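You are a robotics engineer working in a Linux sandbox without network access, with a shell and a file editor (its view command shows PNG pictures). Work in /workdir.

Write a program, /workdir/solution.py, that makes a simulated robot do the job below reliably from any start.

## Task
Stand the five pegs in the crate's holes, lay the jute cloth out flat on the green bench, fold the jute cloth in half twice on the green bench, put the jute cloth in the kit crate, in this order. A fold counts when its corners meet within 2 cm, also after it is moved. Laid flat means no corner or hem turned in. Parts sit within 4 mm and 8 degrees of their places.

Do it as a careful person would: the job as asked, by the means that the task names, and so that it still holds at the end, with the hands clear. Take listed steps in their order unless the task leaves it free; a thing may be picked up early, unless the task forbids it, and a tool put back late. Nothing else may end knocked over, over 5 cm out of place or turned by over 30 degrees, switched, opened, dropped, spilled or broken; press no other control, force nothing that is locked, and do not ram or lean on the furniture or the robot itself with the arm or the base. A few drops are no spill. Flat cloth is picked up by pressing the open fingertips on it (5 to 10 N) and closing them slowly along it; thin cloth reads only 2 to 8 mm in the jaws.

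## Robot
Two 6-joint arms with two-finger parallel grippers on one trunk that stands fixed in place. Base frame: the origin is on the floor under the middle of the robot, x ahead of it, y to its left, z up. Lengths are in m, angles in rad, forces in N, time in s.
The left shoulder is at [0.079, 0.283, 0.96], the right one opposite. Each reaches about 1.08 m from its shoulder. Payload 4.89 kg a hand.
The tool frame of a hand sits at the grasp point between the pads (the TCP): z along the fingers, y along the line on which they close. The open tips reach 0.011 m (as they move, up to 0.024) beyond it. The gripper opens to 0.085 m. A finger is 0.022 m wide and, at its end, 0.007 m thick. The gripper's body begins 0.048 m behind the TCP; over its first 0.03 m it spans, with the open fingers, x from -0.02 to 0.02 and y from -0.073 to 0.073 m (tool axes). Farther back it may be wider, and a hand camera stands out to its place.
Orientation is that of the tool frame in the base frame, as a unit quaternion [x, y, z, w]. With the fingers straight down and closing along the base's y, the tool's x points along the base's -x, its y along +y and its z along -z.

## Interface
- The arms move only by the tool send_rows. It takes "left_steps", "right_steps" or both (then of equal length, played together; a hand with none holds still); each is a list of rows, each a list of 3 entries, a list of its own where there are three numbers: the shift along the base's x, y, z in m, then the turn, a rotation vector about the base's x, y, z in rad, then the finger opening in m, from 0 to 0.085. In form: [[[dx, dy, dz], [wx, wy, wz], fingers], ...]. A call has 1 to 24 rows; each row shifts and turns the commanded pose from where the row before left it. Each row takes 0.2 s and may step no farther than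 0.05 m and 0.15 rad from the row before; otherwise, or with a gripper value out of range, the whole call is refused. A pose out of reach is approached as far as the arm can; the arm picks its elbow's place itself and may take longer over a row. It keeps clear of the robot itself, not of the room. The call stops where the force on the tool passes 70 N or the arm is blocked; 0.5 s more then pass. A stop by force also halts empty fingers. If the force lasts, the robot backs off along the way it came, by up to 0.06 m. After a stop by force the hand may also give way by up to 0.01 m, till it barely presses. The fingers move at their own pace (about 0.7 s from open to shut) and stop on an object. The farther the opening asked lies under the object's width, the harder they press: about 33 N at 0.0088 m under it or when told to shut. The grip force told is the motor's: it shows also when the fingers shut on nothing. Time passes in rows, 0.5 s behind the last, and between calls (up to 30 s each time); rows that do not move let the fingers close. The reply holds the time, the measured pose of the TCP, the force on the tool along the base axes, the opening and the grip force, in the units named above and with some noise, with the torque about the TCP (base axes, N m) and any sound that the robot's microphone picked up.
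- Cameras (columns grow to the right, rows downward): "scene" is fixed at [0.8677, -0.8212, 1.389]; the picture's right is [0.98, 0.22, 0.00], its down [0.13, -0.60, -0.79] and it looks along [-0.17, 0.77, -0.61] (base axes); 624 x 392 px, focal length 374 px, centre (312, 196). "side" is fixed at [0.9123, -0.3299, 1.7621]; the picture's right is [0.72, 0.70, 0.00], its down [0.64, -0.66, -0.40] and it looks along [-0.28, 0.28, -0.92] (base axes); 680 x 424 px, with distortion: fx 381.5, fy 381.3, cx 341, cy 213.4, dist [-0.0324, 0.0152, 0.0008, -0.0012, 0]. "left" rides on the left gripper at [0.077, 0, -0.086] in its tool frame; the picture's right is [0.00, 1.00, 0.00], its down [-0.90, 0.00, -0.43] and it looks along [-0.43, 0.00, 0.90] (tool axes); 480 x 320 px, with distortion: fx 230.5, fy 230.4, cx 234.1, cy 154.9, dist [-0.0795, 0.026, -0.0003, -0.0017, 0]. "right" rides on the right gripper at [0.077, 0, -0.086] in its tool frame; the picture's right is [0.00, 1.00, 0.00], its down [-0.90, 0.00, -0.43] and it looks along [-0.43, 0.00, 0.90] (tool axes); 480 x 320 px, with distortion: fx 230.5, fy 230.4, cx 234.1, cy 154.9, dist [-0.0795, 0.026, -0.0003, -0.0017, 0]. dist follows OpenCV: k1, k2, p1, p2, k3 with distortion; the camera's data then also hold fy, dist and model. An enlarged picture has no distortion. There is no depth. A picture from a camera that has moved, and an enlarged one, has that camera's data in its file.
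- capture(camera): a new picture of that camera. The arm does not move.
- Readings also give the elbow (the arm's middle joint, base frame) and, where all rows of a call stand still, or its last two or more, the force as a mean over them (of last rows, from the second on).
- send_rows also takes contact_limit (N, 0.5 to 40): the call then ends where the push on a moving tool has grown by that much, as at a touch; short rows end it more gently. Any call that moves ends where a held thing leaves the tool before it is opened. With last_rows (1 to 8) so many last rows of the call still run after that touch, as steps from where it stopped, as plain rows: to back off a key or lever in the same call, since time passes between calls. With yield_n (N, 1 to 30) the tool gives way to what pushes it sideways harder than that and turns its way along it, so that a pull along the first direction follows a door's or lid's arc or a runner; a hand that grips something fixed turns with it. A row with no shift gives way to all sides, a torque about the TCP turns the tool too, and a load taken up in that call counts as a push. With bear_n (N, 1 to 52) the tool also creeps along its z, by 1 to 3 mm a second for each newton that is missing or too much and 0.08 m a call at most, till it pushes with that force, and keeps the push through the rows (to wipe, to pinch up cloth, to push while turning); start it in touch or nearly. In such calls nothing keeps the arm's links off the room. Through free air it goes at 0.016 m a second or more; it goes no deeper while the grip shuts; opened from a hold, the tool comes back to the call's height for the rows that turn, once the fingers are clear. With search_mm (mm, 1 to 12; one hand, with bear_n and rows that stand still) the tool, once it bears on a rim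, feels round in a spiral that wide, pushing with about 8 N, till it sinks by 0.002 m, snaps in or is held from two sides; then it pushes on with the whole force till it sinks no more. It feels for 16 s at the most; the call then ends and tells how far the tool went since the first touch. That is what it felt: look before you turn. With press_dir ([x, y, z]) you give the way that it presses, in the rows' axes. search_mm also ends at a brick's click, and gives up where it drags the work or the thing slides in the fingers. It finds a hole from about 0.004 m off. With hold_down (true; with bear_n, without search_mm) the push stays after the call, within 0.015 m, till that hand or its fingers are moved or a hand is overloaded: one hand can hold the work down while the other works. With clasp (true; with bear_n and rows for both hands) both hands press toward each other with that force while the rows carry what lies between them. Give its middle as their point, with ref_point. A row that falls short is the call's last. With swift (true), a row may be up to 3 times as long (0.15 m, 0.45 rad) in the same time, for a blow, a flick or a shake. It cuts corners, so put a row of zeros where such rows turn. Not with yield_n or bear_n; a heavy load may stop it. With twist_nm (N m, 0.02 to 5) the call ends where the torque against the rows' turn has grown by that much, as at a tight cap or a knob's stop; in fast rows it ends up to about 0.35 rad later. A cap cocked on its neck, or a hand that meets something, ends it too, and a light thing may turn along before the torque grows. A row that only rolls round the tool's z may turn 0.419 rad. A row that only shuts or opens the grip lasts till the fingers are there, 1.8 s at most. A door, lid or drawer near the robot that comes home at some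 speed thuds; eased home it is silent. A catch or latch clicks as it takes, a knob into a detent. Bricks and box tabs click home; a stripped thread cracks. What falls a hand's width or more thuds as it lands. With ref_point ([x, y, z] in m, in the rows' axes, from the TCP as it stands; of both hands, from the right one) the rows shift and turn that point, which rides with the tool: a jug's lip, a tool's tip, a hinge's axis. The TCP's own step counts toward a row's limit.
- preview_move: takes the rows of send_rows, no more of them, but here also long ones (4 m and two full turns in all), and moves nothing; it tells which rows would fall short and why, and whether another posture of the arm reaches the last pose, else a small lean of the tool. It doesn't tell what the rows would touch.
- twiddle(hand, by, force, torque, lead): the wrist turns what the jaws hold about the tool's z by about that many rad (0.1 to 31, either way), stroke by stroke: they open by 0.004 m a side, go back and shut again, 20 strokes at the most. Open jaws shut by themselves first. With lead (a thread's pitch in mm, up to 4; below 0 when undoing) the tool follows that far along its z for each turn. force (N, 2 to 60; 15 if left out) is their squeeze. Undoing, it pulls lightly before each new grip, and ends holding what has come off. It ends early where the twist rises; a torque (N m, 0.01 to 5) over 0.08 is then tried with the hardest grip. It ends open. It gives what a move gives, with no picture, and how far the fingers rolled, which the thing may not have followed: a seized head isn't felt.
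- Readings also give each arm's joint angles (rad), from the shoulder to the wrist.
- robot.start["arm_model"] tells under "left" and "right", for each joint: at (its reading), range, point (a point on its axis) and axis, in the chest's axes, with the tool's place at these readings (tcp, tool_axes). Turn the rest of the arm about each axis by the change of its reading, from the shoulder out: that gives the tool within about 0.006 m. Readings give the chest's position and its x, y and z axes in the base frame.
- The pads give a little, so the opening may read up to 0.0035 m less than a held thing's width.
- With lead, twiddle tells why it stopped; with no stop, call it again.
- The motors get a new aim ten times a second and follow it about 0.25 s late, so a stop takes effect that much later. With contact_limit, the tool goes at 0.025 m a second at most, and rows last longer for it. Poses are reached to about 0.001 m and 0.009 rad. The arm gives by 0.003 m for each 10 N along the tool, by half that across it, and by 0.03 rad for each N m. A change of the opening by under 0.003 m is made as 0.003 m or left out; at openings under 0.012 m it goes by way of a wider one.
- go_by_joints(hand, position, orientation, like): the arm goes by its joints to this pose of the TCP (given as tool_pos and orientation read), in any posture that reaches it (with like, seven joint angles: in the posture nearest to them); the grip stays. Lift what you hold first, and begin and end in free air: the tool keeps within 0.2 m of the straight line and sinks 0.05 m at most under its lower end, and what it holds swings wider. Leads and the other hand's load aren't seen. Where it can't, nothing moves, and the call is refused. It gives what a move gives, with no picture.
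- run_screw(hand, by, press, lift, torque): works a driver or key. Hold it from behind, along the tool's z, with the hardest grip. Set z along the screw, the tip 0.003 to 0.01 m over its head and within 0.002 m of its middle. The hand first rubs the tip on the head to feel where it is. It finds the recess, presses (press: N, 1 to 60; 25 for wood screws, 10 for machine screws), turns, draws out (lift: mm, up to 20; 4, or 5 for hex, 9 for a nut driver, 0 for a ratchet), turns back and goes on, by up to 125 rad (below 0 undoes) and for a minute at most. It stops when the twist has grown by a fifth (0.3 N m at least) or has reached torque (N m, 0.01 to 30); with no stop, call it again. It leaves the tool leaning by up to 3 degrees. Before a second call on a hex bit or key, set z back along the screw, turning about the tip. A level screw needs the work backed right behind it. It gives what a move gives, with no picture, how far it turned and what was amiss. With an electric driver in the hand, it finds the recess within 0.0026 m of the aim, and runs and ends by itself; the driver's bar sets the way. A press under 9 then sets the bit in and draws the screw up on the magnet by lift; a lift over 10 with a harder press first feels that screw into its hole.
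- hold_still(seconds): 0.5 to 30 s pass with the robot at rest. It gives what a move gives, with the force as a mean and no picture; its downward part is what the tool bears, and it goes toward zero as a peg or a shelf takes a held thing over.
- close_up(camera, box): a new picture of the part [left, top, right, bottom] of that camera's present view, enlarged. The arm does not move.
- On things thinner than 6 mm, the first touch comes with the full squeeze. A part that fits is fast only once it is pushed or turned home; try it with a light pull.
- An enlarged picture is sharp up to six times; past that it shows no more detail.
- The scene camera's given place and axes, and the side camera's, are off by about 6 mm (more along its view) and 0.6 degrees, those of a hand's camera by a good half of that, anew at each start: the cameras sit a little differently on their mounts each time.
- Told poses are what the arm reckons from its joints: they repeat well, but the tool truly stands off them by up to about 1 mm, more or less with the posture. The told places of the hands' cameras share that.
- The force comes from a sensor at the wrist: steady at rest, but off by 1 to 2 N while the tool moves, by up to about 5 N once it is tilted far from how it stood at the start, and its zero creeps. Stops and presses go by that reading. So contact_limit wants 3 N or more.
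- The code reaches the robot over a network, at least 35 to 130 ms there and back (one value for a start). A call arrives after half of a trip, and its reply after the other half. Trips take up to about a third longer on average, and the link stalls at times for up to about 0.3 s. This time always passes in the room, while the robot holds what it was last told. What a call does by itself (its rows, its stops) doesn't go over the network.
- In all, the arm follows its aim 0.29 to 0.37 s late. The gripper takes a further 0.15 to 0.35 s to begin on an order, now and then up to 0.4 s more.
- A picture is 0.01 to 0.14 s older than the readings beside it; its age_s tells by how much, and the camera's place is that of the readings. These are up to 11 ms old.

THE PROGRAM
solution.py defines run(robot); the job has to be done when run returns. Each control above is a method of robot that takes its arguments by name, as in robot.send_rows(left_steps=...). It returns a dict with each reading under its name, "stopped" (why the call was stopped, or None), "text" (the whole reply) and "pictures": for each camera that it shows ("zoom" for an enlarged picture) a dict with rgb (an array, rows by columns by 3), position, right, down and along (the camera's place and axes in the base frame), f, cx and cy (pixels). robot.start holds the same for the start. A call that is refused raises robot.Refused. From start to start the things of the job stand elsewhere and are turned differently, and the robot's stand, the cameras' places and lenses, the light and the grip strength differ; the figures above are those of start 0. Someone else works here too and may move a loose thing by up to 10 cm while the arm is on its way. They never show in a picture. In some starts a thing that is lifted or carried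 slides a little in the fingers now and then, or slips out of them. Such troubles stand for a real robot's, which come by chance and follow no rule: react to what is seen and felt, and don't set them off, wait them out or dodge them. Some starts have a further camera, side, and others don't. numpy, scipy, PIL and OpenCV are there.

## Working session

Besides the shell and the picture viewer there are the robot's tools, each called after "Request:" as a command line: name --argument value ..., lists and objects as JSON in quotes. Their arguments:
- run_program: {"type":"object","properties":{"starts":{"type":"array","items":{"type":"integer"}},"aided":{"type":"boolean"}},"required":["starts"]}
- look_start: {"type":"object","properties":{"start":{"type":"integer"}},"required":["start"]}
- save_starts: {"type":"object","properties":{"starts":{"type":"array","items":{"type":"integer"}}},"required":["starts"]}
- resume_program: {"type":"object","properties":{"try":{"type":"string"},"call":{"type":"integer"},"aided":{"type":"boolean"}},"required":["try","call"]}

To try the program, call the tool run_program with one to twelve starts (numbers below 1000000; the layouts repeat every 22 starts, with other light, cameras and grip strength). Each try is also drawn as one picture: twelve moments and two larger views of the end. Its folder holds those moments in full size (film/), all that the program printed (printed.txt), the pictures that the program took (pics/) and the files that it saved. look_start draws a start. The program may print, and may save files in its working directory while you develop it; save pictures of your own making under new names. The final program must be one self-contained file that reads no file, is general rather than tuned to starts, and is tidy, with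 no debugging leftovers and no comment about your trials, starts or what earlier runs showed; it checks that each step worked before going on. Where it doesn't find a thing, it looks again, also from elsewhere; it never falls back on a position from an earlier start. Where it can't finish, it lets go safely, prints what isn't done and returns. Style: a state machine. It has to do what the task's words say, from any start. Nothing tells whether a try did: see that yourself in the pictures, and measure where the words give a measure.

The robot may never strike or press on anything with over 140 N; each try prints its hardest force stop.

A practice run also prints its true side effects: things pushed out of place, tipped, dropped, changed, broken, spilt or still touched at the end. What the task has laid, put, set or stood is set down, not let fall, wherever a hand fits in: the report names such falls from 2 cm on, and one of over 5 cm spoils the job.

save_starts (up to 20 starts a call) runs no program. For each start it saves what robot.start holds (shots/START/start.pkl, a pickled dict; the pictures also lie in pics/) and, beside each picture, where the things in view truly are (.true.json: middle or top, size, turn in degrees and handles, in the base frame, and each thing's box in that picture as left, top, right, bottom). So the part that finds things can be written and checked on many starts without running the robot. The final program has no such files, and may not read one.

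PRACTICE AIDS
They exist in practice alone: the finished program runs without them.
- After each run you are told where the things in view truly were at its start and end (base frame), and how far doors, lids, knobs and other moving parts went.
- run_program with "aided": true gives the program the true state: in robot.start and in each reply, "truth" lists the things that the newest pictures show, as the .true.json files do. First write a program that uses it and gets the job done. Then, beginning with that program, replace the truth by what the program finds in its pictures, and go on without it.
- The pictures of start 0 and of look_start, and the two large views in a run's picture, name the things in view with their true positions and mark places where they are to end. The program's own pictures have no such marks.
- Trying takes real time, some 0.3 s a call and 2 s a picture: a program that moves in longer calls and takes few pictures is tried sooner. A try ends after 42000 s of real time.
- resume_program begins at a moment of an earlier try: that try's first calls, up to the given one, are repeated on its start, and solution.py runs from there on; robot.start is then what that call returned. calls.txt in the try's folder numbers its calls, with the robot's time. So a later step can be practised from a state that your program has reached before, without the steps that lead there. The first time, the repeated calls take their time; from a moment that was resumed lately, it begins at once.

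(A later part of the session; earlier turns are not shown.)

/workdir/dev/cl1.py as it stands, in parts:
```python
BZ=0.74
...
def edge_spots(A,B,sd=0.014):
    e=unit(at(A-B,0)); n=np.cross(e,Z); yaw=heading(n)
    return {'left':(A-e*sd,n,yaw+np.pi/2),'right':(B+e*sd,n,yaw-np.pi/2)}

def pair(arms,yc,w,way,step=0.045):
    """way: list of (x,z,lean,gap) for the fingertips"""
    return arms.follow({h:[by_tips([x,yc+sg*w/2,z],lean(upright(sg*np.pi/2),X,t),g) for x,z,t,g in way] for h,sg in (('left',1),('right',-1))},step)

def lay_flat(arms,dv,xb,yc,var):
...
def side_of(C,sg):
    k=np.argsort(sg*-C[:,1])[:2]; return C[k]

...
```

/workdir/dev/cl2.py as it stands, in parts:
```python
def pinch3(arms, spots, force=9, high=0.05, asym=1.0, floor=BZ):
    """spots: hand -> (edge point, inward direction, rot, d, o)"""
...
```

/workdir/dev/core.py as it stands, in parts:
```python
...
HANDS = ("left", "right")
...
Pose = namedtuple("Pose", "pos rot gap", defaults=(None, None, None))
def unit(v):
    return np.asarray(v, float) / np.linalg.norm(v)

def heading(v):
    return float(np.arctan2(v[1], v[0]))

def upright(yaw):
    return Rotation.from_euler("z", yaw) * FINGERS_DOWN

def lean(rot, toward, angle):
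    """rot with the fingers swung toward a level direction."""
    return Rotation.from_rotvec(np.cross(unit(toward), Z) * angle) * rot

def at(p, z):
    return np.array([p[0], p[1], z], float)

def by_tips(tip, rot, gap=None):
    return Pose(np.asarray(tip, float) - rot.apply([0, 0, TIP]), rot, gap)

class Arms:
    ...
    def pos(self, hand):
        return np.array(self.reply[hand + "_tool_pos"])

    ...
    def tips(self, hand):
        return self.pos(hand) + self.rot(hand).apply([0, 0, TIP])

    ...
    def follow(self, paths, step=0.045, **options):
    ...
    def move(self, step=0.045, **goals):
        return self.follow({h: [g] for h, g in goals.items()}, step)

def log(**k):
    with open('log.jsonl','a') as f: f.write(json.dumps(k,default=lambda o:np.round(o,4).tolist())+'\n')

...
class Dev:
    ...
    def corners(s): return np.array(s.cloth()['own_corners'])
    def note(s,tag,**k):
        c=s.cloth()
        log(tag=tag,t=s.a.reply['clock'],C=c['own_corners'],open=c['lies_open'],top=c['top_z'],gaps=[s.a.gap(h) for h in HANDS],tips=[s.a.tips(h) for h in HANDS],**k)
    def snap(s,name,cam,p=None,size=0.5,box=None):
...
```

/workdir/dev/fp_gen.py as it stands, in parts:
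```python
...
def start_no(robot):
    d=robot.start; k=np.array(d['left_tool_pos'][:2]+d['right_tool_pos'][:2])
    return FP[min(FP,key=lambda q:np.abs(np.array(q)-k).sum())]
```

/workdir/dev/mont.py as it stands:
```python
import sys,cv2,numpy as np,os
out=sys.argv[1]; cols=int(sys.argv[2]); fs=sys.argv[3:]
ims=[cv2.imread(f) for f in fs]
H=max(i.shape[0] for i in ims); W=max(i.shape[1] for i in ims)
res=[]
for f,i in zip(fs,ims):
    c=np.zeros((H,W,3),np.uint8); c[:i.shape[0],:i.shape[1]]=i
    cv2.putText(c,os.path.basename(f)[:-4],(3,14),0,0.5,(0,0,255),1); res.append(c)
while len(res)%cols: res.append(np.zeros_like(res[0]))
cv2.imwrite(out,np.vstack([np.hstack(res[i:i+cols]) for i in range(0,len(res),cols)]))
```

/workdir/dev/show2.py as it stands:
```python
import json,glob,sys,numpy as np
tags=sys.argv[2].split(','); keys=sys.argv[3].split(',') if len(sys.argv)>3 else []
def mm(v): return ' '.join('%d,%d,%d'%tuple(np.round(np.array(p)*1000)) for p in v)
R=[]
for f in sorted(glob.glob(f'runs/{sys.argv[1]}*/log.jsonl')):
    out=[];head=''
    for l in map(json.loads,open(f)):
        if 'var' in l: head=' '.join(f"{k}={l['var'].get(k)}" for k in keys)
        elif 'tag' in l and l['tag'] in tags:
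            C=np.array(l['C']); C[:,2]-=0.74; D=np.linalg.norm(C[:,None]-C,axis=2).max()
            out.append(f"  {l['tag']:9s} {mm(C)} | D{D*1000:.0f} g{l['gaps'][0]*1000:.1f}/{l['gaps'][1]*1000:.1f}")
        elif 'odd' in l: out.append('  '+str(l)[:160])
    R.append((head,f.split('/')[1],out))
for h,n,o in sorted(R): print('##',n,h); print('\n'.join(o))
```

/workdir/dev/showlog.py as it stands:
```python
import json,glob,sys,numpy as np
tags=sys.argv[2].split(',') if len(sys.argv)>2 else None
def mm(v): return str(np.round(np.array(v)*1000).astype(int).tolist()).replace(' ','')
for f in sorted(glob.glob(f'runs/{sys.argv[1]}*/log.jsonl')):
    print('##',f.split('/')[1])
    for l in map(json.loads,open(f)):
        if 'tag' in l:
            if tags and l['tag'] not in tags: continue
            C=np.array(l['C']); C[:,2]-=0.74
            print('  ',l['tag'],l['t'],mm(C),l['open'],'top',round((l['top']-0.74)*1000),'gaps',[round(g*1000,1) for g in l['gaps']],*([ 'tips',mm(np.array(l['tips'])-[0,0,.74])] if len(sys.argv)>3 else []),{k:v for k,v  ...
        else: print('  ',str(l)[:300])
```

```bash
cd /workdir; python3 dev/showlog.py 011 s0,s1,s2,s3,s4 t; python3 dev/mont.py /tmp/m1.png 3 runs/011_start7/s?.png
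```

```text
## 011_start7
   s0 40.7 [[865,144,10],[859,-211,13],[839,-210,18],[841,143,20]] 0.49 top 34 gaps [2.7, 2.7] tips [[842,131,20],[839,-197,19]] 
   s1 42.2 [[866,144,10],[859,-211,13],[826,-210,4],[824,141,6]] 0.49 top 18 gaps [19.5, 19.5] tips [[842,130,19],[839,-197,19]] 
   s2 43.1 [[866,144,10],[859,-211,13],[826,-210,4],[824,141,6]] 0.49 top 18 gaps [19.5, 19.5] tips [[852,131,32],[849,-197,32]] 
   s3 44.0 [[866,144,10],[859,-211,13],[826,-210,4],[824,141,6]] 0.49 top 18 gaps [19.5, 19.5] tips [[862,131,47],[859,-197,46]] 
   s4 44.9 [[866,144,10],[859,-211,13],[826,-210,4],[824,141,6]] 0.49 top 18 gaps [19.5, 19.5] tips [[871,130,60],[869,-198,60]] 
```

View /tmp/m1.png

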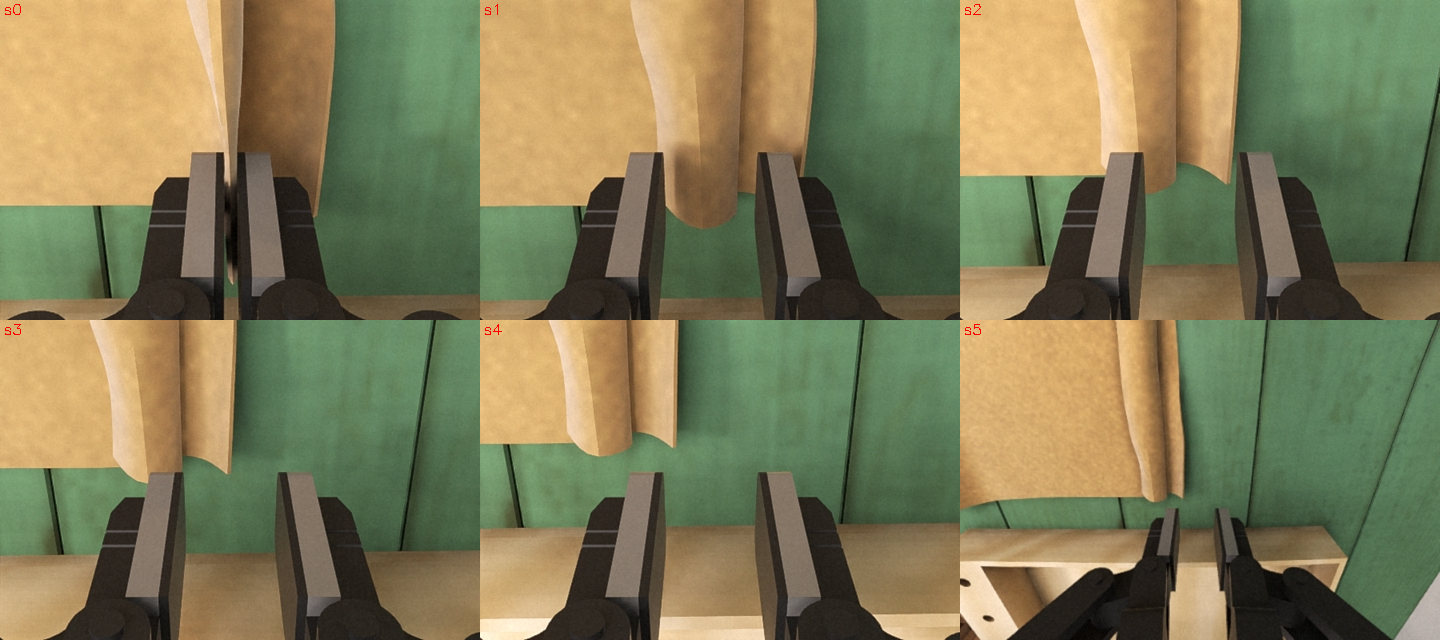

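```bash
cd /workdir; cat > dev/cl3.py <<'E'
def zfold1(arms,dv,xb,yc,var):
    C=dv.corners(); near=sorted(range(4),key=lambda k:C[k][0])
    a,b=sorted(near[:2],key=lambda k:-C[k][1]); fa,fb=sorted(near[2:],key=lambda k:-C[k][1])
    S=edge_spots(C[a],C[b],0.012)
    pinch3(arms,{h:(p,n,upright(y),0.035,0.004) for h,(p,n,y) in S.items()},force=8); dv.note('pinched1')
    w=np.linalg.norm(arms.pos('left')-arms.pos('right'))+0.002; x0=xb+0.03
    pair(arms,yc,w,[(xb+0.06,BZ+0.06,0,None),(xb+0.2,BZ+0.33,0.1,None),(xb+0.15,BZ+0.45,0.1,None),(xb-0.05,BZ+0.45,0,None),(xb-0.05,BZ+0.37,0,None),(xb+0.05,BZ+0.33,0,None),(x0+0.255,BZ+0.22,0.3,None),(x0+0.225,BZ+0.15,0.2,None)],step=[0.025]+[0.045]*5+[0.035,0.03]); dv.note('half1')
    dv.snap('a_half1','right')
    C=dv.corners(); T=edge_spots(C[fa],C[fb],0.012); h1=var['h1']
    P={}
    for h,(p,n,yaw) in T.items():
        R=upright(yaw); p=p+n*var['in1']
        P[h]=[by_tips(at(p+n*0.08,BZ+0.10),R),by_tips(at(p+n*0.02,BZ+0.04),R),by_tips(at(p,BZ+h1),R)]
    arms.follow(P,step=[0.03,0.03,0.02]); dv.note('over1')
    arms.follow({h:[Pose(gap=var['g1']),Pose(arms.pos(h)+0.05*Z),Pose(arms.pos(h)+0.13*Z)] for h in HANDS},step=[0.02,0.02,0.045]); dv.note('folded')
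    dv.snap('b_fold1','right',box=[150,110,330,230])

def zfold2(arms,dv,yl,var):
    """left side is lifted; left hand far (crease corner), right hand near (open corners)"""
    C=dv.corners(); Lc,Rc=side_of(C,1),side_of(C,-1); kr=np.argsort(C[:,1])[:2]
    n=unit(at(Rc.mean(0)-Lc.mean(0),0)); e=np.cross(Z,n); yaw=heading(e)
    out=(Lc@n).min(); near=(Lc@e).max(); spread=np.ptp(Lc@n)
    N=n*out+e*(near+0.014); F=n*out+e*((Lc@e).mean()+0.213-0.016); d=0.035+spread
    R={'right':lean(upright(yaw),e,0.3),'left':upright(yaw)}
    arms.move(left=Pose(at(F,BZ+0.13),R['left']),right=Pose(at(N-0.04*e+0.15*n,BZ+0.15),R['right']))
    pinch3(arms,{'right':(N,n,lean(R['right'],n,0.07),d,0.004),'left':(F,n,lean(R['left'],n,0.05),d,0.004)}); dv.note('pinched2')
    T={h:at(arms.tips(h),BZ) for h in HANDS}; y0=T['right'][1]
    def way(pts): return {h:[by_tips(T[h]+Y*(y-y0)+Z*z,lean(R[h],X,t)) for y,z,t in pts] for h in HANDS}
    arms.follow(way([(y0-0.005,0.04,0),(y0-0.15,0.27,0.25),(y0-0.18,0.345,0.3),(yl+0.06,0.345,0.3)]),step=[0.02,0.04,0.035,0.03]); dv.note('hang2')
    arms.follow(way([(yl+0.05,0.33,0.3),(yl-0.03,0.29,0.3),(yl-0.18,0.17,0.3),(yl-0.19,0.11,0.2)]),step=[0.02,0.03,0.03,0.025]); dv.note('half2')
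    dv.snap('c_half2','right')
    C=dv.corners(); Rc=C[kr]; goal=at(Rc.mean(0)+X*0.014-Y*var['in2'],BZ); D=T['left']-T['right']; h2=var['h2']
    arms.follow({h:[by_tips(goal+D*(h=='left')-Y*a+Z*z,R[h]) for a,z in ((0.07,0.09),(0.02,0.045),(0,h2))] for h in HANDS},step=[0.03,0.03,0.02]); dv.note('over2')
    arms.follow({h:[Pose(gap=var['g2']),Pose(arms.pos(h)+0.05*Z),Pose(arms.pos(h)+0.13*Z)] for h in HANDS},step=[0.02,0.02,0.045]); dv.note('folded2')
    arms.move(left=Pose(np.array([0.6,0.35,1.0]),upright(0)),right=Pose(np.array([0.70,yl-0.08,0.95]),upright(0),0.085))
    dv.snap('d_fold2','right',box=[100,30,380,216])

def transfer3(arms,dv,crate,var):
    C=dv.corners(); corner=np.array([C[:,0].min(),C[:,1].max(),BZ]); a,b=0.215,0.172; mode=var['T']
    sx,sy=np.ptp(C[:,0]),np.ptp(C[:,1])
    if mode=='y': p,inw,d,yaw=corner+X*(sx+0.008),-Y,0.036+sy,0
    if mode=='x': p,inw,d,yaw=corner-Y*(sy+0.008),X,0.036+sx,-np.pi/2
    if mode=='diag': p,inw,d,yaw=corner,unit(X-Y),0.03+(sx+sy)*0.7,np.pi/4
    R=upright(yaw)
    pinch3(arms,{'right':(p,inw,lean(R,inw,0.15),min(d,0.06),0.004)},force=10); dv.note('pinched3')
    P=at(arms.tips('right'),BZ); mid=at(corner+a/2*X-b/2*Y,BZ); back=mid-P; u=unit(back); ln=np.linalg.norm(back)+0.138
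    end=crate+(P-mid)
    arms.follow({'right':[by_tips(P+0.05*Z+0.01*u,R),by_tips(P+u*ln*0.6+Z*ln*0.9,R),by_tips(P+u*ln*0.6+Z*(ln+0.07),R),by_tips(end+u*(ln+0.01)+Z*(ln+0.07),lean(R,X,0.3))]},step=[0.02,0.035,0.04,0.035]); dv.note('hang3')
    arms.follow({'right':[by_tips(end+u*(ln+0.01)+Z*(ln+0.01),lean(R,X,0.3)),by_tips(end+u*(ln-0.03)+Z*(ln-0.03),lean(R,X,0.3)),by_tips(end+u*0.03+0.05*Z,R),by_tips(end+0.02*Z,R)]},step=[0.02,0.02,0.03,0.02]); dv.note('in')
    arms.follow({'right':[Pose(gap=0.045),Pose(arms.pos('right')+0.06*Z),Pose(np.array([0.80,-0.37,0.95]),upright(0),0.085)]},step=[0.02,0.02,0.045]); dv.note('done')
    dv.snap('e_done','right',box=[100,30,380,216])
E
cat > dev/e9.py <<'E'
def run(robot):
    arms=Arms(robot); dv=Dev(arms); s=start_no(robot)
    k=[3,25,2,24,13,35,5,27,7].index(s)
    var=dict(d=0.033,h=0.018,out=0.03,h1=[0.009,0.018,0.028][k%3],g1=[0.025,0.045,0.07][k//3],in1=0.035,in2=0.035,h2=[0.014,0.022,0.032][k%3],g2=[0.025,0.045,0.07][k//3],T=['y','x','diag'][(k+k//3)%3])
    log(s=s,var=var)
    lay_flat(arms,dv,0.59,-0.03,var)
    zfold1(arms,dv,0.59,-0.03,var)
    zfold2(arms,dv,0.05,var)
    transfer3(arms,dv,np.array([0.839,-0.37,0.745]),var)
E
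cat dev/core.py dev/fp_gen.py dev/cl1.py dev/cl2.py dev/cl3.py dev/e9.py > solution.py; python3 -c "import solution"
```

```text
(no output)
```

Request:
run_program --starts '[3,25,2,24,13,35,5,27,7]' --aided true

```text
start 3: the program ran to its end; ended at 96 s after 31 calls; force stops 0; side effects: none; picture: runs/012_start3/film.png
truly, at the start (base frame, m): ground peg middle [0.691, 0.36, 0.798], turned -127.0 degrees; ground peg middle [0.749, 0.376, 0.798], turned -127.0 degrees; ground peg middle [0.749, 0.316, 0.798], turned -127.0 degrees; ground peg middle [0.806, 0.333, 0.798], turned -127.0 degrees; ground peg middle [0.806, 0.273, 0.798], turned -127.0 degrees; jute cloth middle [0.867, -0.004, 0.744], its own corners [[0.724, 0.157, 0.741], [0.723, -0.187, 0.742], [0.755, -0.087, 0.742], [0.865, 0.066, 0.743]], 56% lying open; green bench top [0.86, -0.01, 0.74], turned -90.0 degrees; kit crate top [0.839, -0.37, 0.745], turned -90.0 degrees; peg block middle [0.766, 0.336, 0.757], turned -127.0 degrees
truly, at the end (base frame, m): ground peg middle [0.691, 0.36, 0.798], turned -127.0 degrees; ground peg middle [0.749, 0.376, 0.798], turned -127.0 degrees; ground peg middle [0.749, 0.316, 0.798], turned -127.0 degrees; ground peg middle [0.806, 0.333, 0.798], turned -127.0 degrees; ground peg middle [0.806, 0.273, 0.798], turned -127.0 degrees; jute cloth middle [0.855, -0.378, 0.758], its own corners [[0.732, -0.323, 0.746], [0.764, -0.295, 0.757], [0.759, -0.309, 0.746], [0.74, -0.322, 0.766]], 22% lying open; green bench top [0.86, -0.01, 0.74], turned -90.0 degrees; kit crate top [0.839, -0.37, 0.745], turned -90.0 degrees; kit crate middle [0.82, -0.37, 0.76], turned -90.0 degrees; peg block middle [0.766, 0.336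, 0.757], turned -127.0 degrees

start 25: the program ran to its end; ended at 93 s after 31 calls; force stops 0; side effects: none; picture: runs/012_start25/film.png
truly, at the start (base frame, m): ground peg middle [0.691, 0.36, 0.798], turned -127.0 degrees; ground peg middle [0.749, 0.376, 0.798], turned -127.0 degrees; ground peg middle [0.749, 0.316, 0.798], turned -127.0 degrees; ground peg middle [0.806, 0.333, 0.798], turned -127.0 degrees; ground peg middle [0.806, 0.273, 0.798], turned -127.0 degrees; jute cloth middle [0.867, -0.004, 0.744], its own corners [[0.724, 0.157, 0.741], [0.723, -0.187, 0.742], [0.755, -0.087, 0.742], [0.865, 0.066, 0.743]], 56% lying open; green bench top [0.86, -0.01, 0.74], turned -90.0 degrees; kit crate top [0.839, -0.37, 0.745], turned -90.0 degrees; kit crate middle [0.82, -0.37, 0.76], turned -90.0 degrees; peg block middle [0.766, 0.336, 0.757], turned -127.0 degrees
truly, at the end (base frame, m): ground peg middle [0.691, 0.36, 0.798], turned -127.0 degrees; ground peg middle [0.749, 0.376, 0.798], turned -127.0 degrees; ground peg middle [0.749, 0.316, 0.798], turned -127.0 degrees; ground peg middle [0.806, 0.333, 0.798], turned -127.0 degrees; ground peg middle [0.806, 0.273, 0.798], turned -127.0 degrees; jute cloth middle [0.685, 0.003, 0.745], its own corners [[0.568, 0.072, 0.734], [0.584, 0.088, 0.748], [0.579, 0.078, 0.742], [0.579, 0.073, 0.748]], 27% lying open; green bench top [0.86, -0.01, 0.74], turned -90.0 degrees; kit crate top [0.839, -0.37, 0.745], turned -90.0 degrees; kit crate middle [0.82, -0.37, 0.76], turned -90.0 degrees; peg block middle [0.766, 0.336, 0.757], turned -127.0 degrees

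start 2: the program ran to its end; ended at 91 s after 31 calls; force stops 0; side effects: none; picture: runs/012_start2/film.png
truly, at the start (base frame, m): ground peg middle [0.718, 0.284, 0.798], turned -72.0 degrees; ground peg middle [0.737, 0.34, 0.798], turned -72.0 degrees; ground peg middle [0.786, 0.306, 0.798], turned -72.0 degrees; ground peg middle [0.806, 0.363, 0.798], turned -72.0 degrees; ground peg middle [0.855, 0.328, 0.798], turned -72.0 degrees; jute cloth middle [0.778, -0.016, 0.744], its own corners [[0.634, 0.144, 0.741], [0.635, -0.2, 0.742], [0.666, -0.099, 0.742], [0.775, 0.054, 0.743]], 55% lying open; green bench top [0.86, -0.01, 0.74], turned -90.0 degrees; kit crate top [0.839, -0.37, 0.745], turned -90.0 degrees; peg block middle [0.779, 0.332, 0.757], turned -72.0 degrees; kit crate middle [0.82, -0.37, 0.76], turned -90.0 degrees
truly, at the end (base frame, m): ground peg middle [0.718, 0.284, 0.798], turned -72.0 degrees; ground peg middle [0.737, 0.34, 0.798], turned -72.0 degrees; ground peg middle [0.786, 0.306, 0.798], turned -72.0 degrees; ground peg middle [0.806, 0.363, 0.798], turned -72.0 degrees; ground peg middle [0.855, 0.328, 0.798], turned -72.0 degrees; jute cloth middle [0.895, -0.395, 0.763], its own corners [[0.757, -0.329, 0.761], [0.805, -0.44, 0.746], [0.797, -0.473, 0.751], [0.767, -0.313, 0.754]], 24% lying open; green bench top [0.86, -0.01, 0.74], turned -90.0 degrees; kit crate top [0.839, -0.37, 0.745], turned -90.0 degrees; kit crate middle [0.82, -0.37, 0.76], turned -90.0 degrees; peg block middle [0.779, 0.332, 0.757], turned -72.0 degrees

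start 24: the program ran to its end; ended at 93 s after 31 calls; force stops 0; side effects: none; picture: runs/012_start24/film.png
truly, at the start (base frame, m): ground peg middle [0.718, 0.284, 0.798], turned -72.0 degrees; ground peg middle [0.737, 0.34, 0.798], turned -72.0 degrees; ground peg middle [0.786, 0.306, 0.798], turned -72.0 degrees; ground peg middle [0.806, 0.363, 0.798], turned -72.0 degrees; ground peg middle [0.855, 0.328, 0.798], turned -72.0 degrees; jute cloth middle [0.778, -0.016, 0.744], its own corners [[0.634, 0.144, 0.741], [0.635, -0.2, 0.742], [0.666, -0.099, 0.742], [0.775, 0.054, 0.743]], 55% lying open; green bench top [0.86, -0.01, 0.74], turned -90.0 degrees; kit crate top [0.839, -0.37, 0.745], turned -90.0 degrees; peg block middle [0.779, 0.332, 0.757], turned -72.0 degrees; kit crate middle [0.82, -0.37, 0.76], turned -90.0 degrees
truly, at the end (base frame, m): ground peg middle [0.718, 0.284, 0.798], turned -72.0 degrees; ground peg middle [0.737, 0.34, 0.798], turned -72.0 degrees; ground peg middle [0.786, 0.306, 0.798], turned -72.0 degrees; ground peg middle [0.806, 0.363, 0.798], turned -72.0 degrees; ground peg middle [0.855, 0.328, 0.798], turned -72.0 degrees; jute cloth middle [0.693, -0.01, 0.745], its own corners [[0.576, 0.064, 0.733], [0.606, 0.095, 0.745], [0.591, 0.071, 0.743], [0.589, 0.067, 0.752]], 28% lying open; green bench top [0.86, -0.01, 0.74], turned -90.0 degrees; kit crate top [0.839, -0.37, 0.745], turned -90.0 degrees; kit crate middle [0.82, -0.37, 0.76], turned -90.0 degrees; peg block middle [0.779, 0.332, 0.757], turned -72.0 degrees

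start 13: the program ran to its end; ended at 86 s after 31 calls; force stops 0; side effects: none; picture: runs/012_start13/film.png
truly, at the start (base frame, m): ground peg middle [0.676, 0.286, 0.798], turned -95.0 degrees; ground peg middle [0.717, 0.33, 0.798], turned -95.0 degrees; ground peg middle [0.748, 0.279, 0.798], turned -95.0 degrees; ground peg middle [0.788, 0.324, 0.798], turned -95.0 degrees; ground peg middle [0.82, 0.273, 0.798], turned -95.0 degrees; jute cloth middle [0.822, -0.031, 0.743], its own corners [[0.682, 0.133, 0.741], [0.675, -0.211, 0.742], [0.708, -0.111, 0.742], [0.823, 0.039, 0.743]], 55% lying open; green bench top [0.86, -0.01, 0.74], turned -90.0 degrees; kit crate top [0.839, -0.37, 0.745], turned -90.0 degrees; kit crate middle [0.82, -0.37, 0.76], turned -90.0 degrees; peg block middle [0.752, 0.306, 0.757], turned -95.0 degrees
truly, at the end (base frame, m): ground peg middle [0.676, 0.286, 0.798], turned -95.0 degrees; ground peg middle [0.717, 0.33, 0.798], turned -95.0 degrees; ground peg middle [0.748, 0.279, 0.798], turned -95.0 degrees; ground peg middle [0.788, 0.324, 0.798], turned -95.0 degrees; ground peg middle [0.82, 0.273, 0.798], turned -95.0 degrees; jute cloth middle [0.869, -0.374, 0.762], its own corners [[0.74, -0.314, 0.749], [0.764, -0.3, 0.746], [0.793, -0.458, 0.754], [0.745, -0.314, 0.77]], 22% lying open; green bench top [0.86, -0.01, 0.74], turned -90.0 degrees; kit crate top [0.839, -0.37, 0.745], turned -90.0 degrees; kit crate middle [0.82, -0.37, 0.76], turned -90.0 degrees; peg block middle [0.752, 0.306, 0.757], turned -95.0 degrees

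start 35: the program ran to its end; ended at 90 s after 31 calls; force stops 0; side effects: none; picture: runs/012_start35/film.png
truly, at the start (base frame, m): ground peg middle [0.676, 0.286, 0.798], turned -95.0 degrees; ground peg middle [0.717, 0.33, 0.798], turned -95.0 degrees; ground peg middle [0.748, 0.279, 0.798], turned -95.0 degrees; ground peg middle [0.788, 0.324, 0.798], turned -95.0 degrees; ground peg middle [0.82, 0.273, 0.798], turned -95.0 degrees; jute cloth middle [0.822, -0.031, 0.743], its own corners [[0.682, 0.133, 0.741], [0.675, -0.211, 0.742], [0.708, -0.111, 0.742], [0.823, 0.039, 0.743]], 55% lying open; green bench top [0.86, -0.01, 0.74], turned -90.0 degrees; kit crate top [0.839, -0.37, 0.745], turned -90.0 degrees; peg block middle [0.752, 0.306, 0.757], turned -95.0 degrees; kit crate middle [0.82, -0.37, 0.76], turned -90.0 degrees
truly, at the end (base frame, m): ground peg middle [0.676, 0.286, 0.798], turned -95.0 degrees; ground peg middle [0.717, 0.33, 0.798], turned -95.0 degrees; ground peg middle [0.748, 0.279, 0.798], turned -95.0 degrees; ground peg middle [0.788, 0.324, 0.798], turned -95.0 degrees; ground peg middle [0.82, 0.273, 0.798], turned -95.0 degrees; jute cloth middle [0.853, -0.388, 0.762], its own corners [[0.742, -0.295, 0.747], [0.759, -0.297, 0.756], [0.878, -0.344, 0.746], [0.742, -0.292, 0.761]], 20% lying open; green bench top [0.86, -0.01, 0.74], turned -90.0 degrees; kit crate top [0.839, -0.37, 0.745], turned -90.0 degrees; kit crate middle [0.82, -0.37, 0.76], turned -90.0 degrees; peg block middle [0.752, 0.306, 0.757], turned -95.0 degrees

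start 5: the program ran to its end; ended at 90 s after 31 calls; force stops 0; side effects: none; picture: runs/012_start5/film.png
truly, at the start (base frame, m): ground peg middle [0.826, 0.277, 0.798], turned -58.0 degrees; ground peg middle [0.83, 0.336, 0.798], turned -58.0 degrees; ground peg middle [0.887, 0.315, 0.798], turned -58.0 degrees; ground peg middle [0.891, 0.375, 0.798], turned -58.0 degrees; ground peg middle [0.947, 0.354, 0.798], turned -58.0 degrees; jute cloth middle [0.862, -0.003, 0.744], its own corners [[0.682, 0.116, 0.741], [0.769, -0.217, 0.742], [0.774, -0.111, 0.742], [0.843, 0.064, 0.743]], 56% lying open; green bench top [0.86, -0.01, 0.74], turned -90.0 degrees; kit crate top [0.839, -0.37, 0.745], turned -90.0 degrees; peg block middle [0.874, 0.338, 0.757], turned -58.0 degrees; kit crate middle [0.82, -0.37, 0.76], turned -90.0 degrees
truly, at the end (base frame, m): ground peg middle [0.826, 0.277, 0.798], turned -58.0 degrees; ground peg middle [0.83, 0.336, 0.798], turned -58.0 degrees; ground peg middle [0.887, 0.315, 0.798], turned -58.0 degrees; ground peg middle [0.891, 0.375, 0.798], turned -58.0 degrees; ground peg middle [0.947, 0.354, 0.798], turned -58.0 degrees; jute cloth middle [0.88, -0.402, 0.761], its own corners [[0.756, -0.333, 0.746], [0.78, -0.45, 0.751], [0.787, -0.466, 0.746], [0.751, -0.329, 0.757]], 24% lying open; green bench top [0.86, -0.01, 0.74], turned -90.0 degrees; kit crate top [0.839, -0.37, 0.745], turned -90.0 degrees; kit crate middle [0.82, -0.37, 0.76], turned -90.0 degrees; peg block middle [0.874, 0.338, 0.757], turned -58.0 degrees

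start 27: the program ran to its end; ended at 99 s after 31 calls; force stops 0; side effects: none; picture: runs/012_start27/film.png
truly, at the start (base frame, m): ground peg middle [0.826, 0.277, 0.798], turned -58.0 degrees; ground peg middle [0.83, 0.336, 0.798], turned -58.0 degrees; ground peg middle [0.887, 0.315, 0.798], turned -58.0 degrees; ground peg middle [0.891, 0.375, 0.798], turned -58.0 degrees; ground peg middle [0.947, 0.354, 0.798], turned -58.0 degrees; jute cloth middle [0.862, -0.003, 0.744], its own corners [[0.682, 0.116, 0.741], [0.769, -0.217, 0.742], [0.774, -0.111, 0.742], [0.843, 0.064, 0.743]], 56% lying open; green bench top [0.86, -0.01, 0.74], turned -90.0 degrees; kit crate top [0.839, -0.37, 0.745], turned -90.0 degrees; kit crate middle [0.82, -0.37, 0.76], turned -90.0 degrees
truly, at the end (base frame, m): ground peg middle [0.826, 0.277, 0.798], turned -58.0 degrees; ground peg middle [0.83, 0.336, 0.798], turned -58.0 degrees; ground peg middle [0.887, 0.315, 0.798], turned -58.0 degrees; ground peg middle [0.891, 0.375, 0.798], turned -58.0 degrees; ground peg middle [0.947, 0.354, 0.798], turned -58.0 degrees; jute cloth middle [0.846, -0.377, 0.753], its own corners [[0.716, -0.324, 0.749], [0.746, -0.307, 0.749], [0.735, -0.309, 0.746], [0.726, -0.337, 0.757]], 25% lying open; green bench top [0.86, -0.01, 0.74], turned -90.0 degrees; kit crate top [0.839, -0.37, 0.745], turned -90.0 degrees; kit crate middle [0.82, -0.37, 0.76], turned -90.0 degrees; peg block middle [0.874, 0.338, 0.757], turned -58.0 degrees

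start 7: the program ran to its end; ended at 94 s after 31 calls; force stops 0; side effects: none; picture: runs/012_start7/film.png
truly, at the start (base frame, m): ground peg middle [0.733, 0.233, 0.798], turned -69.0 degrees; ground peg middle [0.75, 0.291, 0.798], turned -69.0 degrees; ground peg middle [0.801, 0.259, 0.798], turned -69.0 degrees; ground peg middle [0.818, 0.316, 0.798], turned -69.0 degrees; ground peg middle [0.868, 0.284, 0.798], turned -69.0 degrees; jute cloth middle [0.833, -0.041, 0.744], its own corners [[0.707, 0.133, 0.741], [0.672, -0.209, 0.742], [0.713, -0.113, 0.742], [0.837, 0.03, 0.744]], 55% lying open; green bench top [0.86, -0.01, 0.74], turned -90.0 degrees; kit crate top [0.839, -0.37, 0.745], turned -90.0 degrees; peg block middle [0.793, 0.284, 0.757], turned -69.0 degrees; kit crate middle [0.82, -0.37, 0.76], turned -90.0 degrees
truly, at the end (base frame, m): ground peg middle [0.733, 0.233, 0.798], turned -69.0 degrees; ground peg middle [0.75, 0.291, 0.798], turned -69.0 degrees; ground peg middle [0.801, 0.259, 0.798], turned -69.0 degrees; ground peg middle [0.818, 0.316, 0.798], turned -69.0 degrees; ground peg middle [0.868, 0.284, 0.798], turned -69.0 degrees; jute cloth middle [0.846, -0.382, 0.754], its own corners [[0.753, -0.286, 0.752], [0.768, -0.284, 0.752], [0.753, -0.294, 0.755], [0.754, -0.281, 0.76]], 25% lying open; green bench top [0.86, -0.01, 0.74], turned -90.0 degrees; kit crate top [0.839, -0.37, 0.745], turned -90.0 degrees; kit crate middle [0.82, -0.37, 0.76], turned -90.0 degrees; peg block middle [0.793, 0.284, 0.757], turned -69.0 degrees
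```

```bash
cd /workdir; python3 dev/show2.py 012 half1,over1,folded,pinched2,half2,over2,folded2,pinched3,in,done h1,g1,T
python3 dev/mont.py /tmp/m1.png 3 $(for s in 3 25 2 24 13 35 5 27 7; do echo runs/012_start$s/d_fold2.png; done)
```

```text
## 012_start3 h1=0.009 g1=0.025 T=y
  half1     600,154,1 601,-201,1 845,-204,146 845,146,149 | D457 g2.3/2.3
  over1     597,155,1 601,-201,1 636,-198,9 634,153,11 | D356 g2.3/2.3
  folded    596,155,1 601,-201,1 620,-198,5 621,153,7 | D356 g25.2/25.2
  pinched2  604,134,5 606,-195,1 626,-191,4 629,125,29 | D329 g2.3/4.7
  half2     604,-130,104 625,88,16 612,74,5 626,-139,134 | D256 g2.3/3.9
  over2     596,55,15 623,90,14 612,76,2 625,48,39 | D49 g2.3/3.9
  folded2   595,61,4 622,90,12 612,76,1 614,64,27 | D40 g25.2/25.2
  pinched3  600,42,3 628,36,18 615,38,1 610,35,31 | D32 g25.2/4.7
  in        737,-333,24 765,-340,39 756,-333,18 746,-343,51 | D36 g25.2/4.7
  done      732,-323,6 764,-295,17 759,-309,6 740,-322,26 | D44 g25.2/84.8
## 012_start24 h1=0.009 g1=0.045 T=x
  half1     600,152,1 600,-202,1 844,-205,146 845,145,148 | D456 g2.8/2.8
  over1     597,153,1 600,-202,1 635,-200,9 634,149,10 | D355 g2.8/2.8
  folded    596,153,1 599,-203,1 623,-200,4 622,150,6 | D356 g45.1/45.5
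  pinched2  609,132,4 605,-199,1 628,-196,4 629,120,29 | D331 g3.2/3.8
  half2     604,-134,103 619,91,11 604,68,9 625,-140,133 | D261 g2.8/3.2
  over2     592,55,14 620,93,10 604,70,7 616,45,39 | D56 g2.8/3.2
  folded2   588,56,4 618,94,7 602,70,1 609,61,28 | D49 g45.1/45.1
  {'t': 77.7, 'odd': ['stopped in row 13 (right hand): the held thing left the tool; the commanded pose is now the measured one']}
  pinched3  587,67,1 620,96,6 604,73,2 611,65,23 | D44 g45.1/69.6
  in        576,64,-7 606,95,5 591,71,3 589,67,12 | D45 g45.1/0.0
  done      576,64,-7 606,95,5 591,71,3 589,67,12 | D45 g45.1/85.1
## 012_start5 h1=0.009 g1=0.07 T=diag
  half1     601,151,1 603,-203,1 845,-205,147 845,147,148 | D456 g2.4/2.4
  over1     597,152,1 603,-203,1 638,-200,9 636,150,11 | D355 g2.4/2.4
  folded    595,152,1 603,-204,1 629,-201,3 622,150,5 | D356 g70.8/70.3
  pinched2  604,132,5 604,-196,1 630,-193,3 623,125,20 | D328 g2.4/7.2
  half2     605,-136,95 617,88,14 610,69,8 620,-137,124 | D250 g2.4/4.1
  over2     592,52,8 614,91,8 609,72,1 611,46,32 | D51 g2.4/4.3
  folded2   590,61,3 612,91,4 608,70,1 603,65,19 | D37 g70.1/69.6
  pinched3  617,36,3 638,65,1 622,59,1 624,44,9 | D36 g70.1/2.9
  in        759,-340,25 780,-450,11 787,-466,6 766,-332,33 | D138 g70.1/2.9
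  done      756,-333,6 780,-450,11 787,-466,6 751,-329,17 | D142 g70.1/85.2
## 012_start25 h1=0.018 g1=0.025 T=x
  half1     594,152,1 596,-202,1 844,-205,147 845,146,148 | D460 g2.4/2.4
  over1     591,153,1 596,-202,1 631,-198,18 628,150,19 | D355 g2.4/2.4
  folded    589,153,1 596,-203,1 611,-200,4 610,151,6 | D356 g25.7/25.2
  pinched2  601,132,2 604,-199,1 620,-196,4 622,121,13 | D331 g4.1/4.3
  half2     600,-131,104 615,88,14 605,80,6 621,-139,118 | D250 g3.1/4.1
  over2     595,58,21 614,89,13 605,81,5 618,51,31 | D42 g3.1/4.1
  folded2   589,67,4 611,89,10 604,82,1 608,74,18 | D32 g25.2/24.7
  {'t': 76.7, 'odd': ['stopped in row 13 (right hand): the held thing left the tool; the commanded pose is now the measured one']}
  pinched3  588,76,3 605,89,15 595,81,5 601,75,19 | D25 g25.2/64.3
  {'t': 78.2, 'odd': ['stopped in row 4 (right hand): the held thing left the tool; the commanded pose is now the measured one']}
  in        568,72,-6 584,88,8 579,78,2 579,73,8 | D27 g25.2/0.0
  done      568,72,-6 584,88,8 579,78,2 579,73,8 | D27 g25.2/84.7
## 012_start13 h1=0.018 g1=0.045 T=diag
  half1     607,149,1 613,-206,1 845,-206,149 845,143,147 | D452 g2.3/2.3
  over1     606,149,1 613,-206,1 648,-205,20 642,146,19 | D357 g2.3/2.3
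  folded    604,149,1 612,-206,2 628,-204,9 621,147,5 | D355 g45.3/45.3
  pinched2  610,116,1 618,-201,3 635,-199,8 629,119,19 | D321 g2.3/5.5
  half2     616,-141,95 632,97,12 624,79,5 627,-138,124 | D260 g2.3/4.8
  over2     616,53,9 629,98,7 623,79,2 632,55,36 | D52 g2.3/4.8
  folded2   611,77,1 629,98,5 623,79,1 623,81,19 | D28 g45.5/44.9
  pinched3  641,52,7 658,68,2 644,57,2 646,61,26 | D28 g45.5/3.9
  in        762,-331,28 778,-314,24 793,-458,14 769,-324,48 | D145 g45.5/3.9
  done      740,-314,9 764,-300,6 793,-458,14 745,-314,30 | D161 g45.5/84.9
## 012_start27 h1=0.018 g1=0.07 T=y
  half1     596,151,1 602,-204,1 844,-205,147 843,147,150 | D458 g2.3/2.0
  over1     593,152,1 602,-204,1 636,-201,17 630,151,22 | D357 g2.3/2.0
  folded    591,151,1 601,-204,1 616,-201,5 613,152,7 | D356 g70.0/70.3
  pinched2  609,135,9 605,-197,1 619,-193,3 610,121,29 | D332 g2.0/2.6
  half2     610,-128,116 608,81,15 591,66,9 604,-141,129 | D250 g2.0/2.6
  over2     593,54,27 608,88,12 591,74,8 592,39,45 | D61 g2.0/2.6
  folded2   589,62,3 606,89,9 590,75,1 586,56,17 | D39 g70.0/70.0
  pinched3  580,40,29 608,34,11 593,33,4 590,31,21 | D34 g70.0/5.3
  in        725,-338,52 753,-341,33 738,-341,27 735,-345,43 | D34 g70.0/5.0
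  done      716,-324,9 746,-307,9 735,-309,6 726,-337,17 | D37 g70.0/84.8
## 012_start2 h1=0.028 g1=0.025 T=diag
  half1     593,156,1 592,-199,1 845,-205,145 844,145,150 | D463 g2.8/2.8
  over1     592,156,1 592,-199,1 626,-196,27 628,154,30 | D356 g2.8/2.8
  folded    591,156,1 592,-199,1 590,-195,3 602,158,5 | D357 g24.8/24.8
  pinched2  597,129,0 592,-188,1 583,-174,1 607,124,4 | D317 g3.6/3.6
  half2     601,-134,95 643,113,1 604,86,7 607,-140,108 | D277 g3.2/3.2
  over2     618,72,21 641,114,1 603,86,7 626,66,32 | D59 g3.2/3.2
  folded2   617,90,1 641,115,1 603,85,8 629,101,2 | D49 g25.2/25.2
  pinched3  637,71,12 647,107,1 609,79,4 651,82,4 | D47 g25.2/3.2
  in        767,-328,34 805,-440,6 797,-473,9 780,-316,25 | D159 g25.2/2.8
  done      757,-329,21 805,-440,6 797,-473,11 767,-313,14 | D163 g25.2/84.8
## 012_start35 h1=0.028 g1=0.045 T=y
  half1     601,152,1 604,-203,1 845,-204,146 844,146,149 | D455 g2.5/2.0
  over1     601,152,1 604,-203,1 640,-201,28 636,150,29 | D356 g2.5/2.0
  folded    600,152,1 604,-203,1 603,-200,3 608,152,5 | D355 g45.1/45.1
  pinched2  606,123,1 605,-195,1 604,-192,3 615,125,16 | D321 g4.5/5.9
  half2     608,-139,101 639,88,13 619,78,5 611,-140,112 | D250 g4.5/3.6
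  over2     624,49,26 639,88,13 619,78,5 629,48,36 | D47 g4.5/3.6
  folded2   622,84,4 635,90,7 618,78,1 630,92,11 | D22 g44.8/44.8
  pinched3  625,47,11 644,47,19 624,62,10 629,50,22 | D27 g44.8/5.6
  in        739,-330,30 758,-330,38 878,-344,6 743,-329,41 | D142 g44.8/4.8
  done      742,-295,7 759,-297,16 878,-344,6 742,-292,21 | D146 g44.8/84.8
## 012_start7 h1=0.028 g1=0.07 T=x
  half1     606,147,1 615,-208,1 844,-203,145 845,144,147 | D447 g2.5/2.5
  over1     605,147,1 615,-208,1 649,-202,26 641,144,29 | D355 g2.5/2.5
  folded    605,147,1 614,-208,1 617,-205,10 609,138,6 | D355 g70.5/70.0
  pinched2  610,109,1 618,-204,1 621,-201,10 608,109,7 | D313 g10.7/6.7
  half2     610,-138,105 634,93,18 614,82,7 607,-137,110 | D249 g10.7/5.3
  over2     621,54,29 634,93,18 614,83,7 619,54,35 | D45 g10.7/5.3
  folded2   621,87,6 628,94,2 614,84,7 622,95,13 | D18 g70.5/70.7
  pinched3  657,93,29 658,92,17 661,84,9 658,96,32 | D26 g70.5/6.7
  in        780,-286,50 780,-288,38 780,-295,30 781,-284,53 | D26 g70.5/4.5
  done      753,-286,12 768,-284,12 753,-294,15 754,-281,20 | D18 g70.5/85.3
```

View /tmp/m1.png

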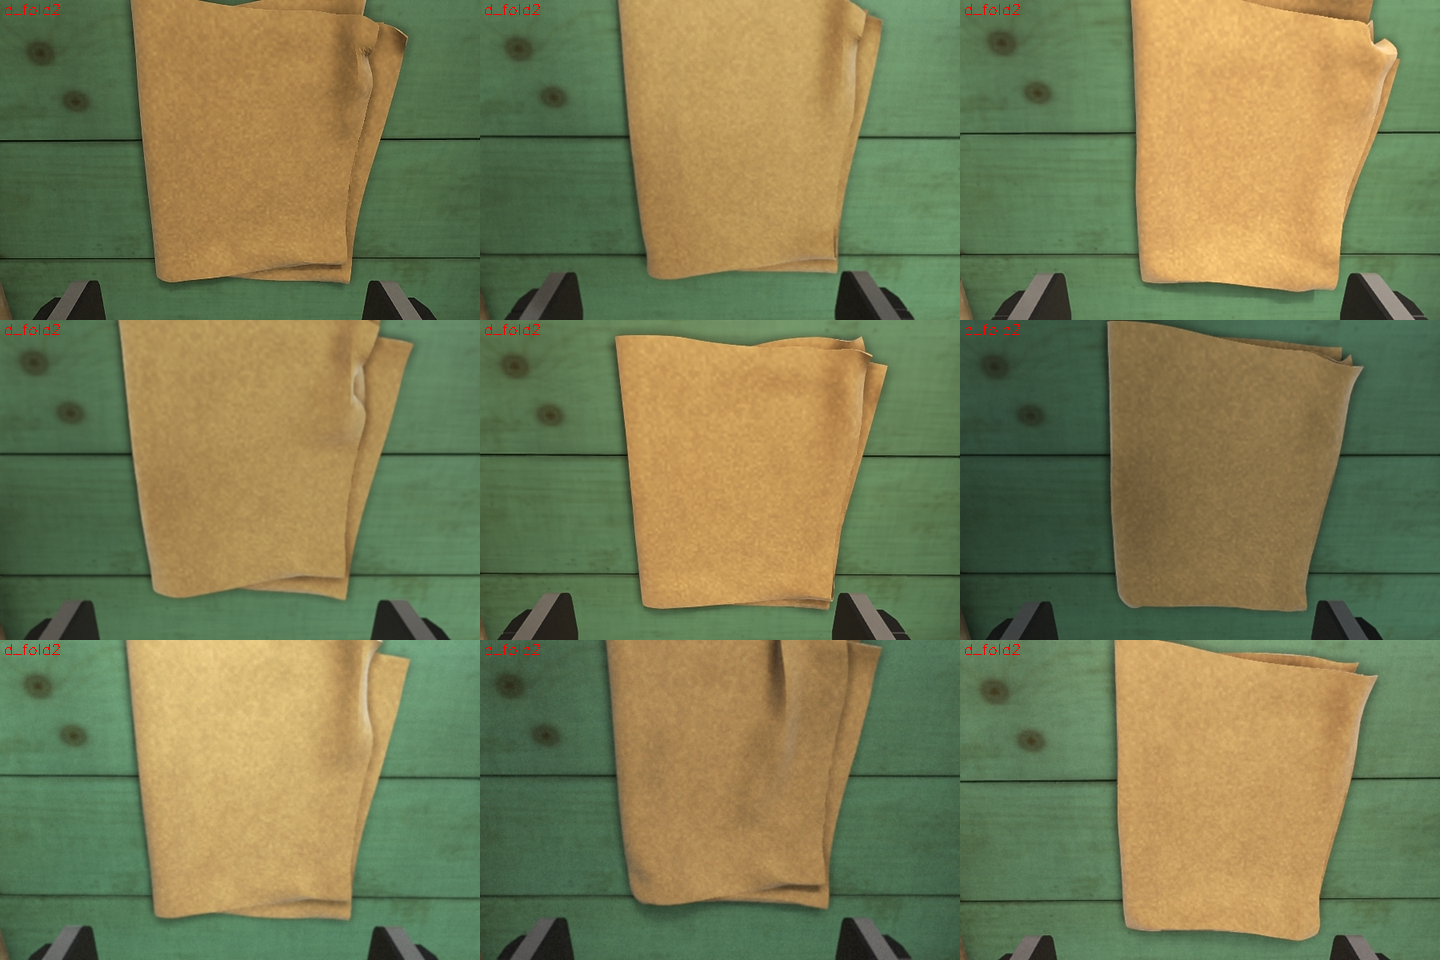

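```bash
cd /workdir; python3 dev/showlog.py 012_start[37] hang2,half2,hang3 t | cut -c1-200;  python3 dev/mont.py /tmp/m1.png 3 runs/012_start35/c_half2.png runs/012_start7/c_half2.png runs/012_start7/e_done.png runs/012_start27/e_done.png runs/012_start3/e_done.png runs/012_start7/a_half1.png; python3 dev/mont.py /tmp/m2.png 3 runs/010_start25/{b_fold2,c_hang,d_done}.png runs/010_start2/{b_fold2,c_hang,d_done}.png runs/009_start2/{b_fold2,d_done}.png runs/009_start35/d_done.png
```

```text
## 012_start3
   {'s': 3, 'var': {'d': 0.033, 'h': 0.018, 'out': 0.03, 'h1': 0.009, 'g1': 0.025, 'in1': 0.035, 'in2': 0.035, 'h2': 0.014, 'g2': 0.025, 'T': 'y'}}
   hang2 63.1 [[603,117,330],[622,147,7],[613,125,18],[623,109,362]] 0.07 top 362 gaps [2.3, 3.9] tips [[806,109,340],[637,108,340]] 
   half2 66.6 [[604,-130,104],[625,88,16],[612,74,5],[626,-139,134]] 0.34 top 134 gaps [2.3, 3.9] tips [[806,-142,111],[638,-140,111]] 
   hang3 88.0 [[946,-413,279],[968,-423,301],[966,-415,278],[947,-426,307]] 0.09 top 319 gaps [25.2, 4.7] tips [[600,350,237],[975,-424,287]] 
## 012_start35
   {'s': 35, 'var': {'d': 0.033, 'h': 0.018, 'out': 0.03, 'h1': 0.028, 'g1': 0.045, 'in1': 0.035, 'in2': 0.035, 'h2': 0.032, 'g2': 0.045, 'T': 'y'}}
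   hang2 57.5 [[608,110,329],[638,149,7],[622,139,17],[610,109,339]] 0.07 top 358 gaps [4.5, 3.6] tips [[801,108,341],[624,109,340]] 
   half2 61.1 [[608,-139,101],[639,88,13],[619,78,5],[611,-140,112]] 0.35 top 126 gaps [4.5, 3.6] tips [[801,-142,110],[625,-140,111]] 
   hang3 82.6 [[953,-434,299],[969,-435,312],[917,-373,6],[953,-434,310]] 0.11 top 328 gaps [44.8, 4.8] tips [[600,349,237],[972,-436,299]] 
## 012_start7
   {'s': 7, 'var': {'d': 0.033, 'h': 0.018, 'out': 0.03, 'h1': 0.028, 'g1': 0.07, 'in1': 0.035, 'in2': 0.035, 'h2': 0.032, 'g2': 0.07, 'T': 'x'}}
   hang2 59.0 [[611,108,332],[630,120,5],[613,89,16],[607,109,337]] 0.06 top 355 gaps [10.7, 5.3] tips [[806,112,339],[627,107,339]] 
   half2 63.2 [[610,-138,105],[634,93,18],[614,82,7],[607,-137,110]] 0.35 top 126 gaps [10.7, 5.3] tips [[806,-135,110],[626,-139,111]] 
   hang3 85.0 [[927,-464,322],[931,-467,310],[933,-474,303],[927,-463,325]] 0.1 top 327 gaps [70.5, 4.5] tips [[600,350,236],[936,-482,298]] 
```

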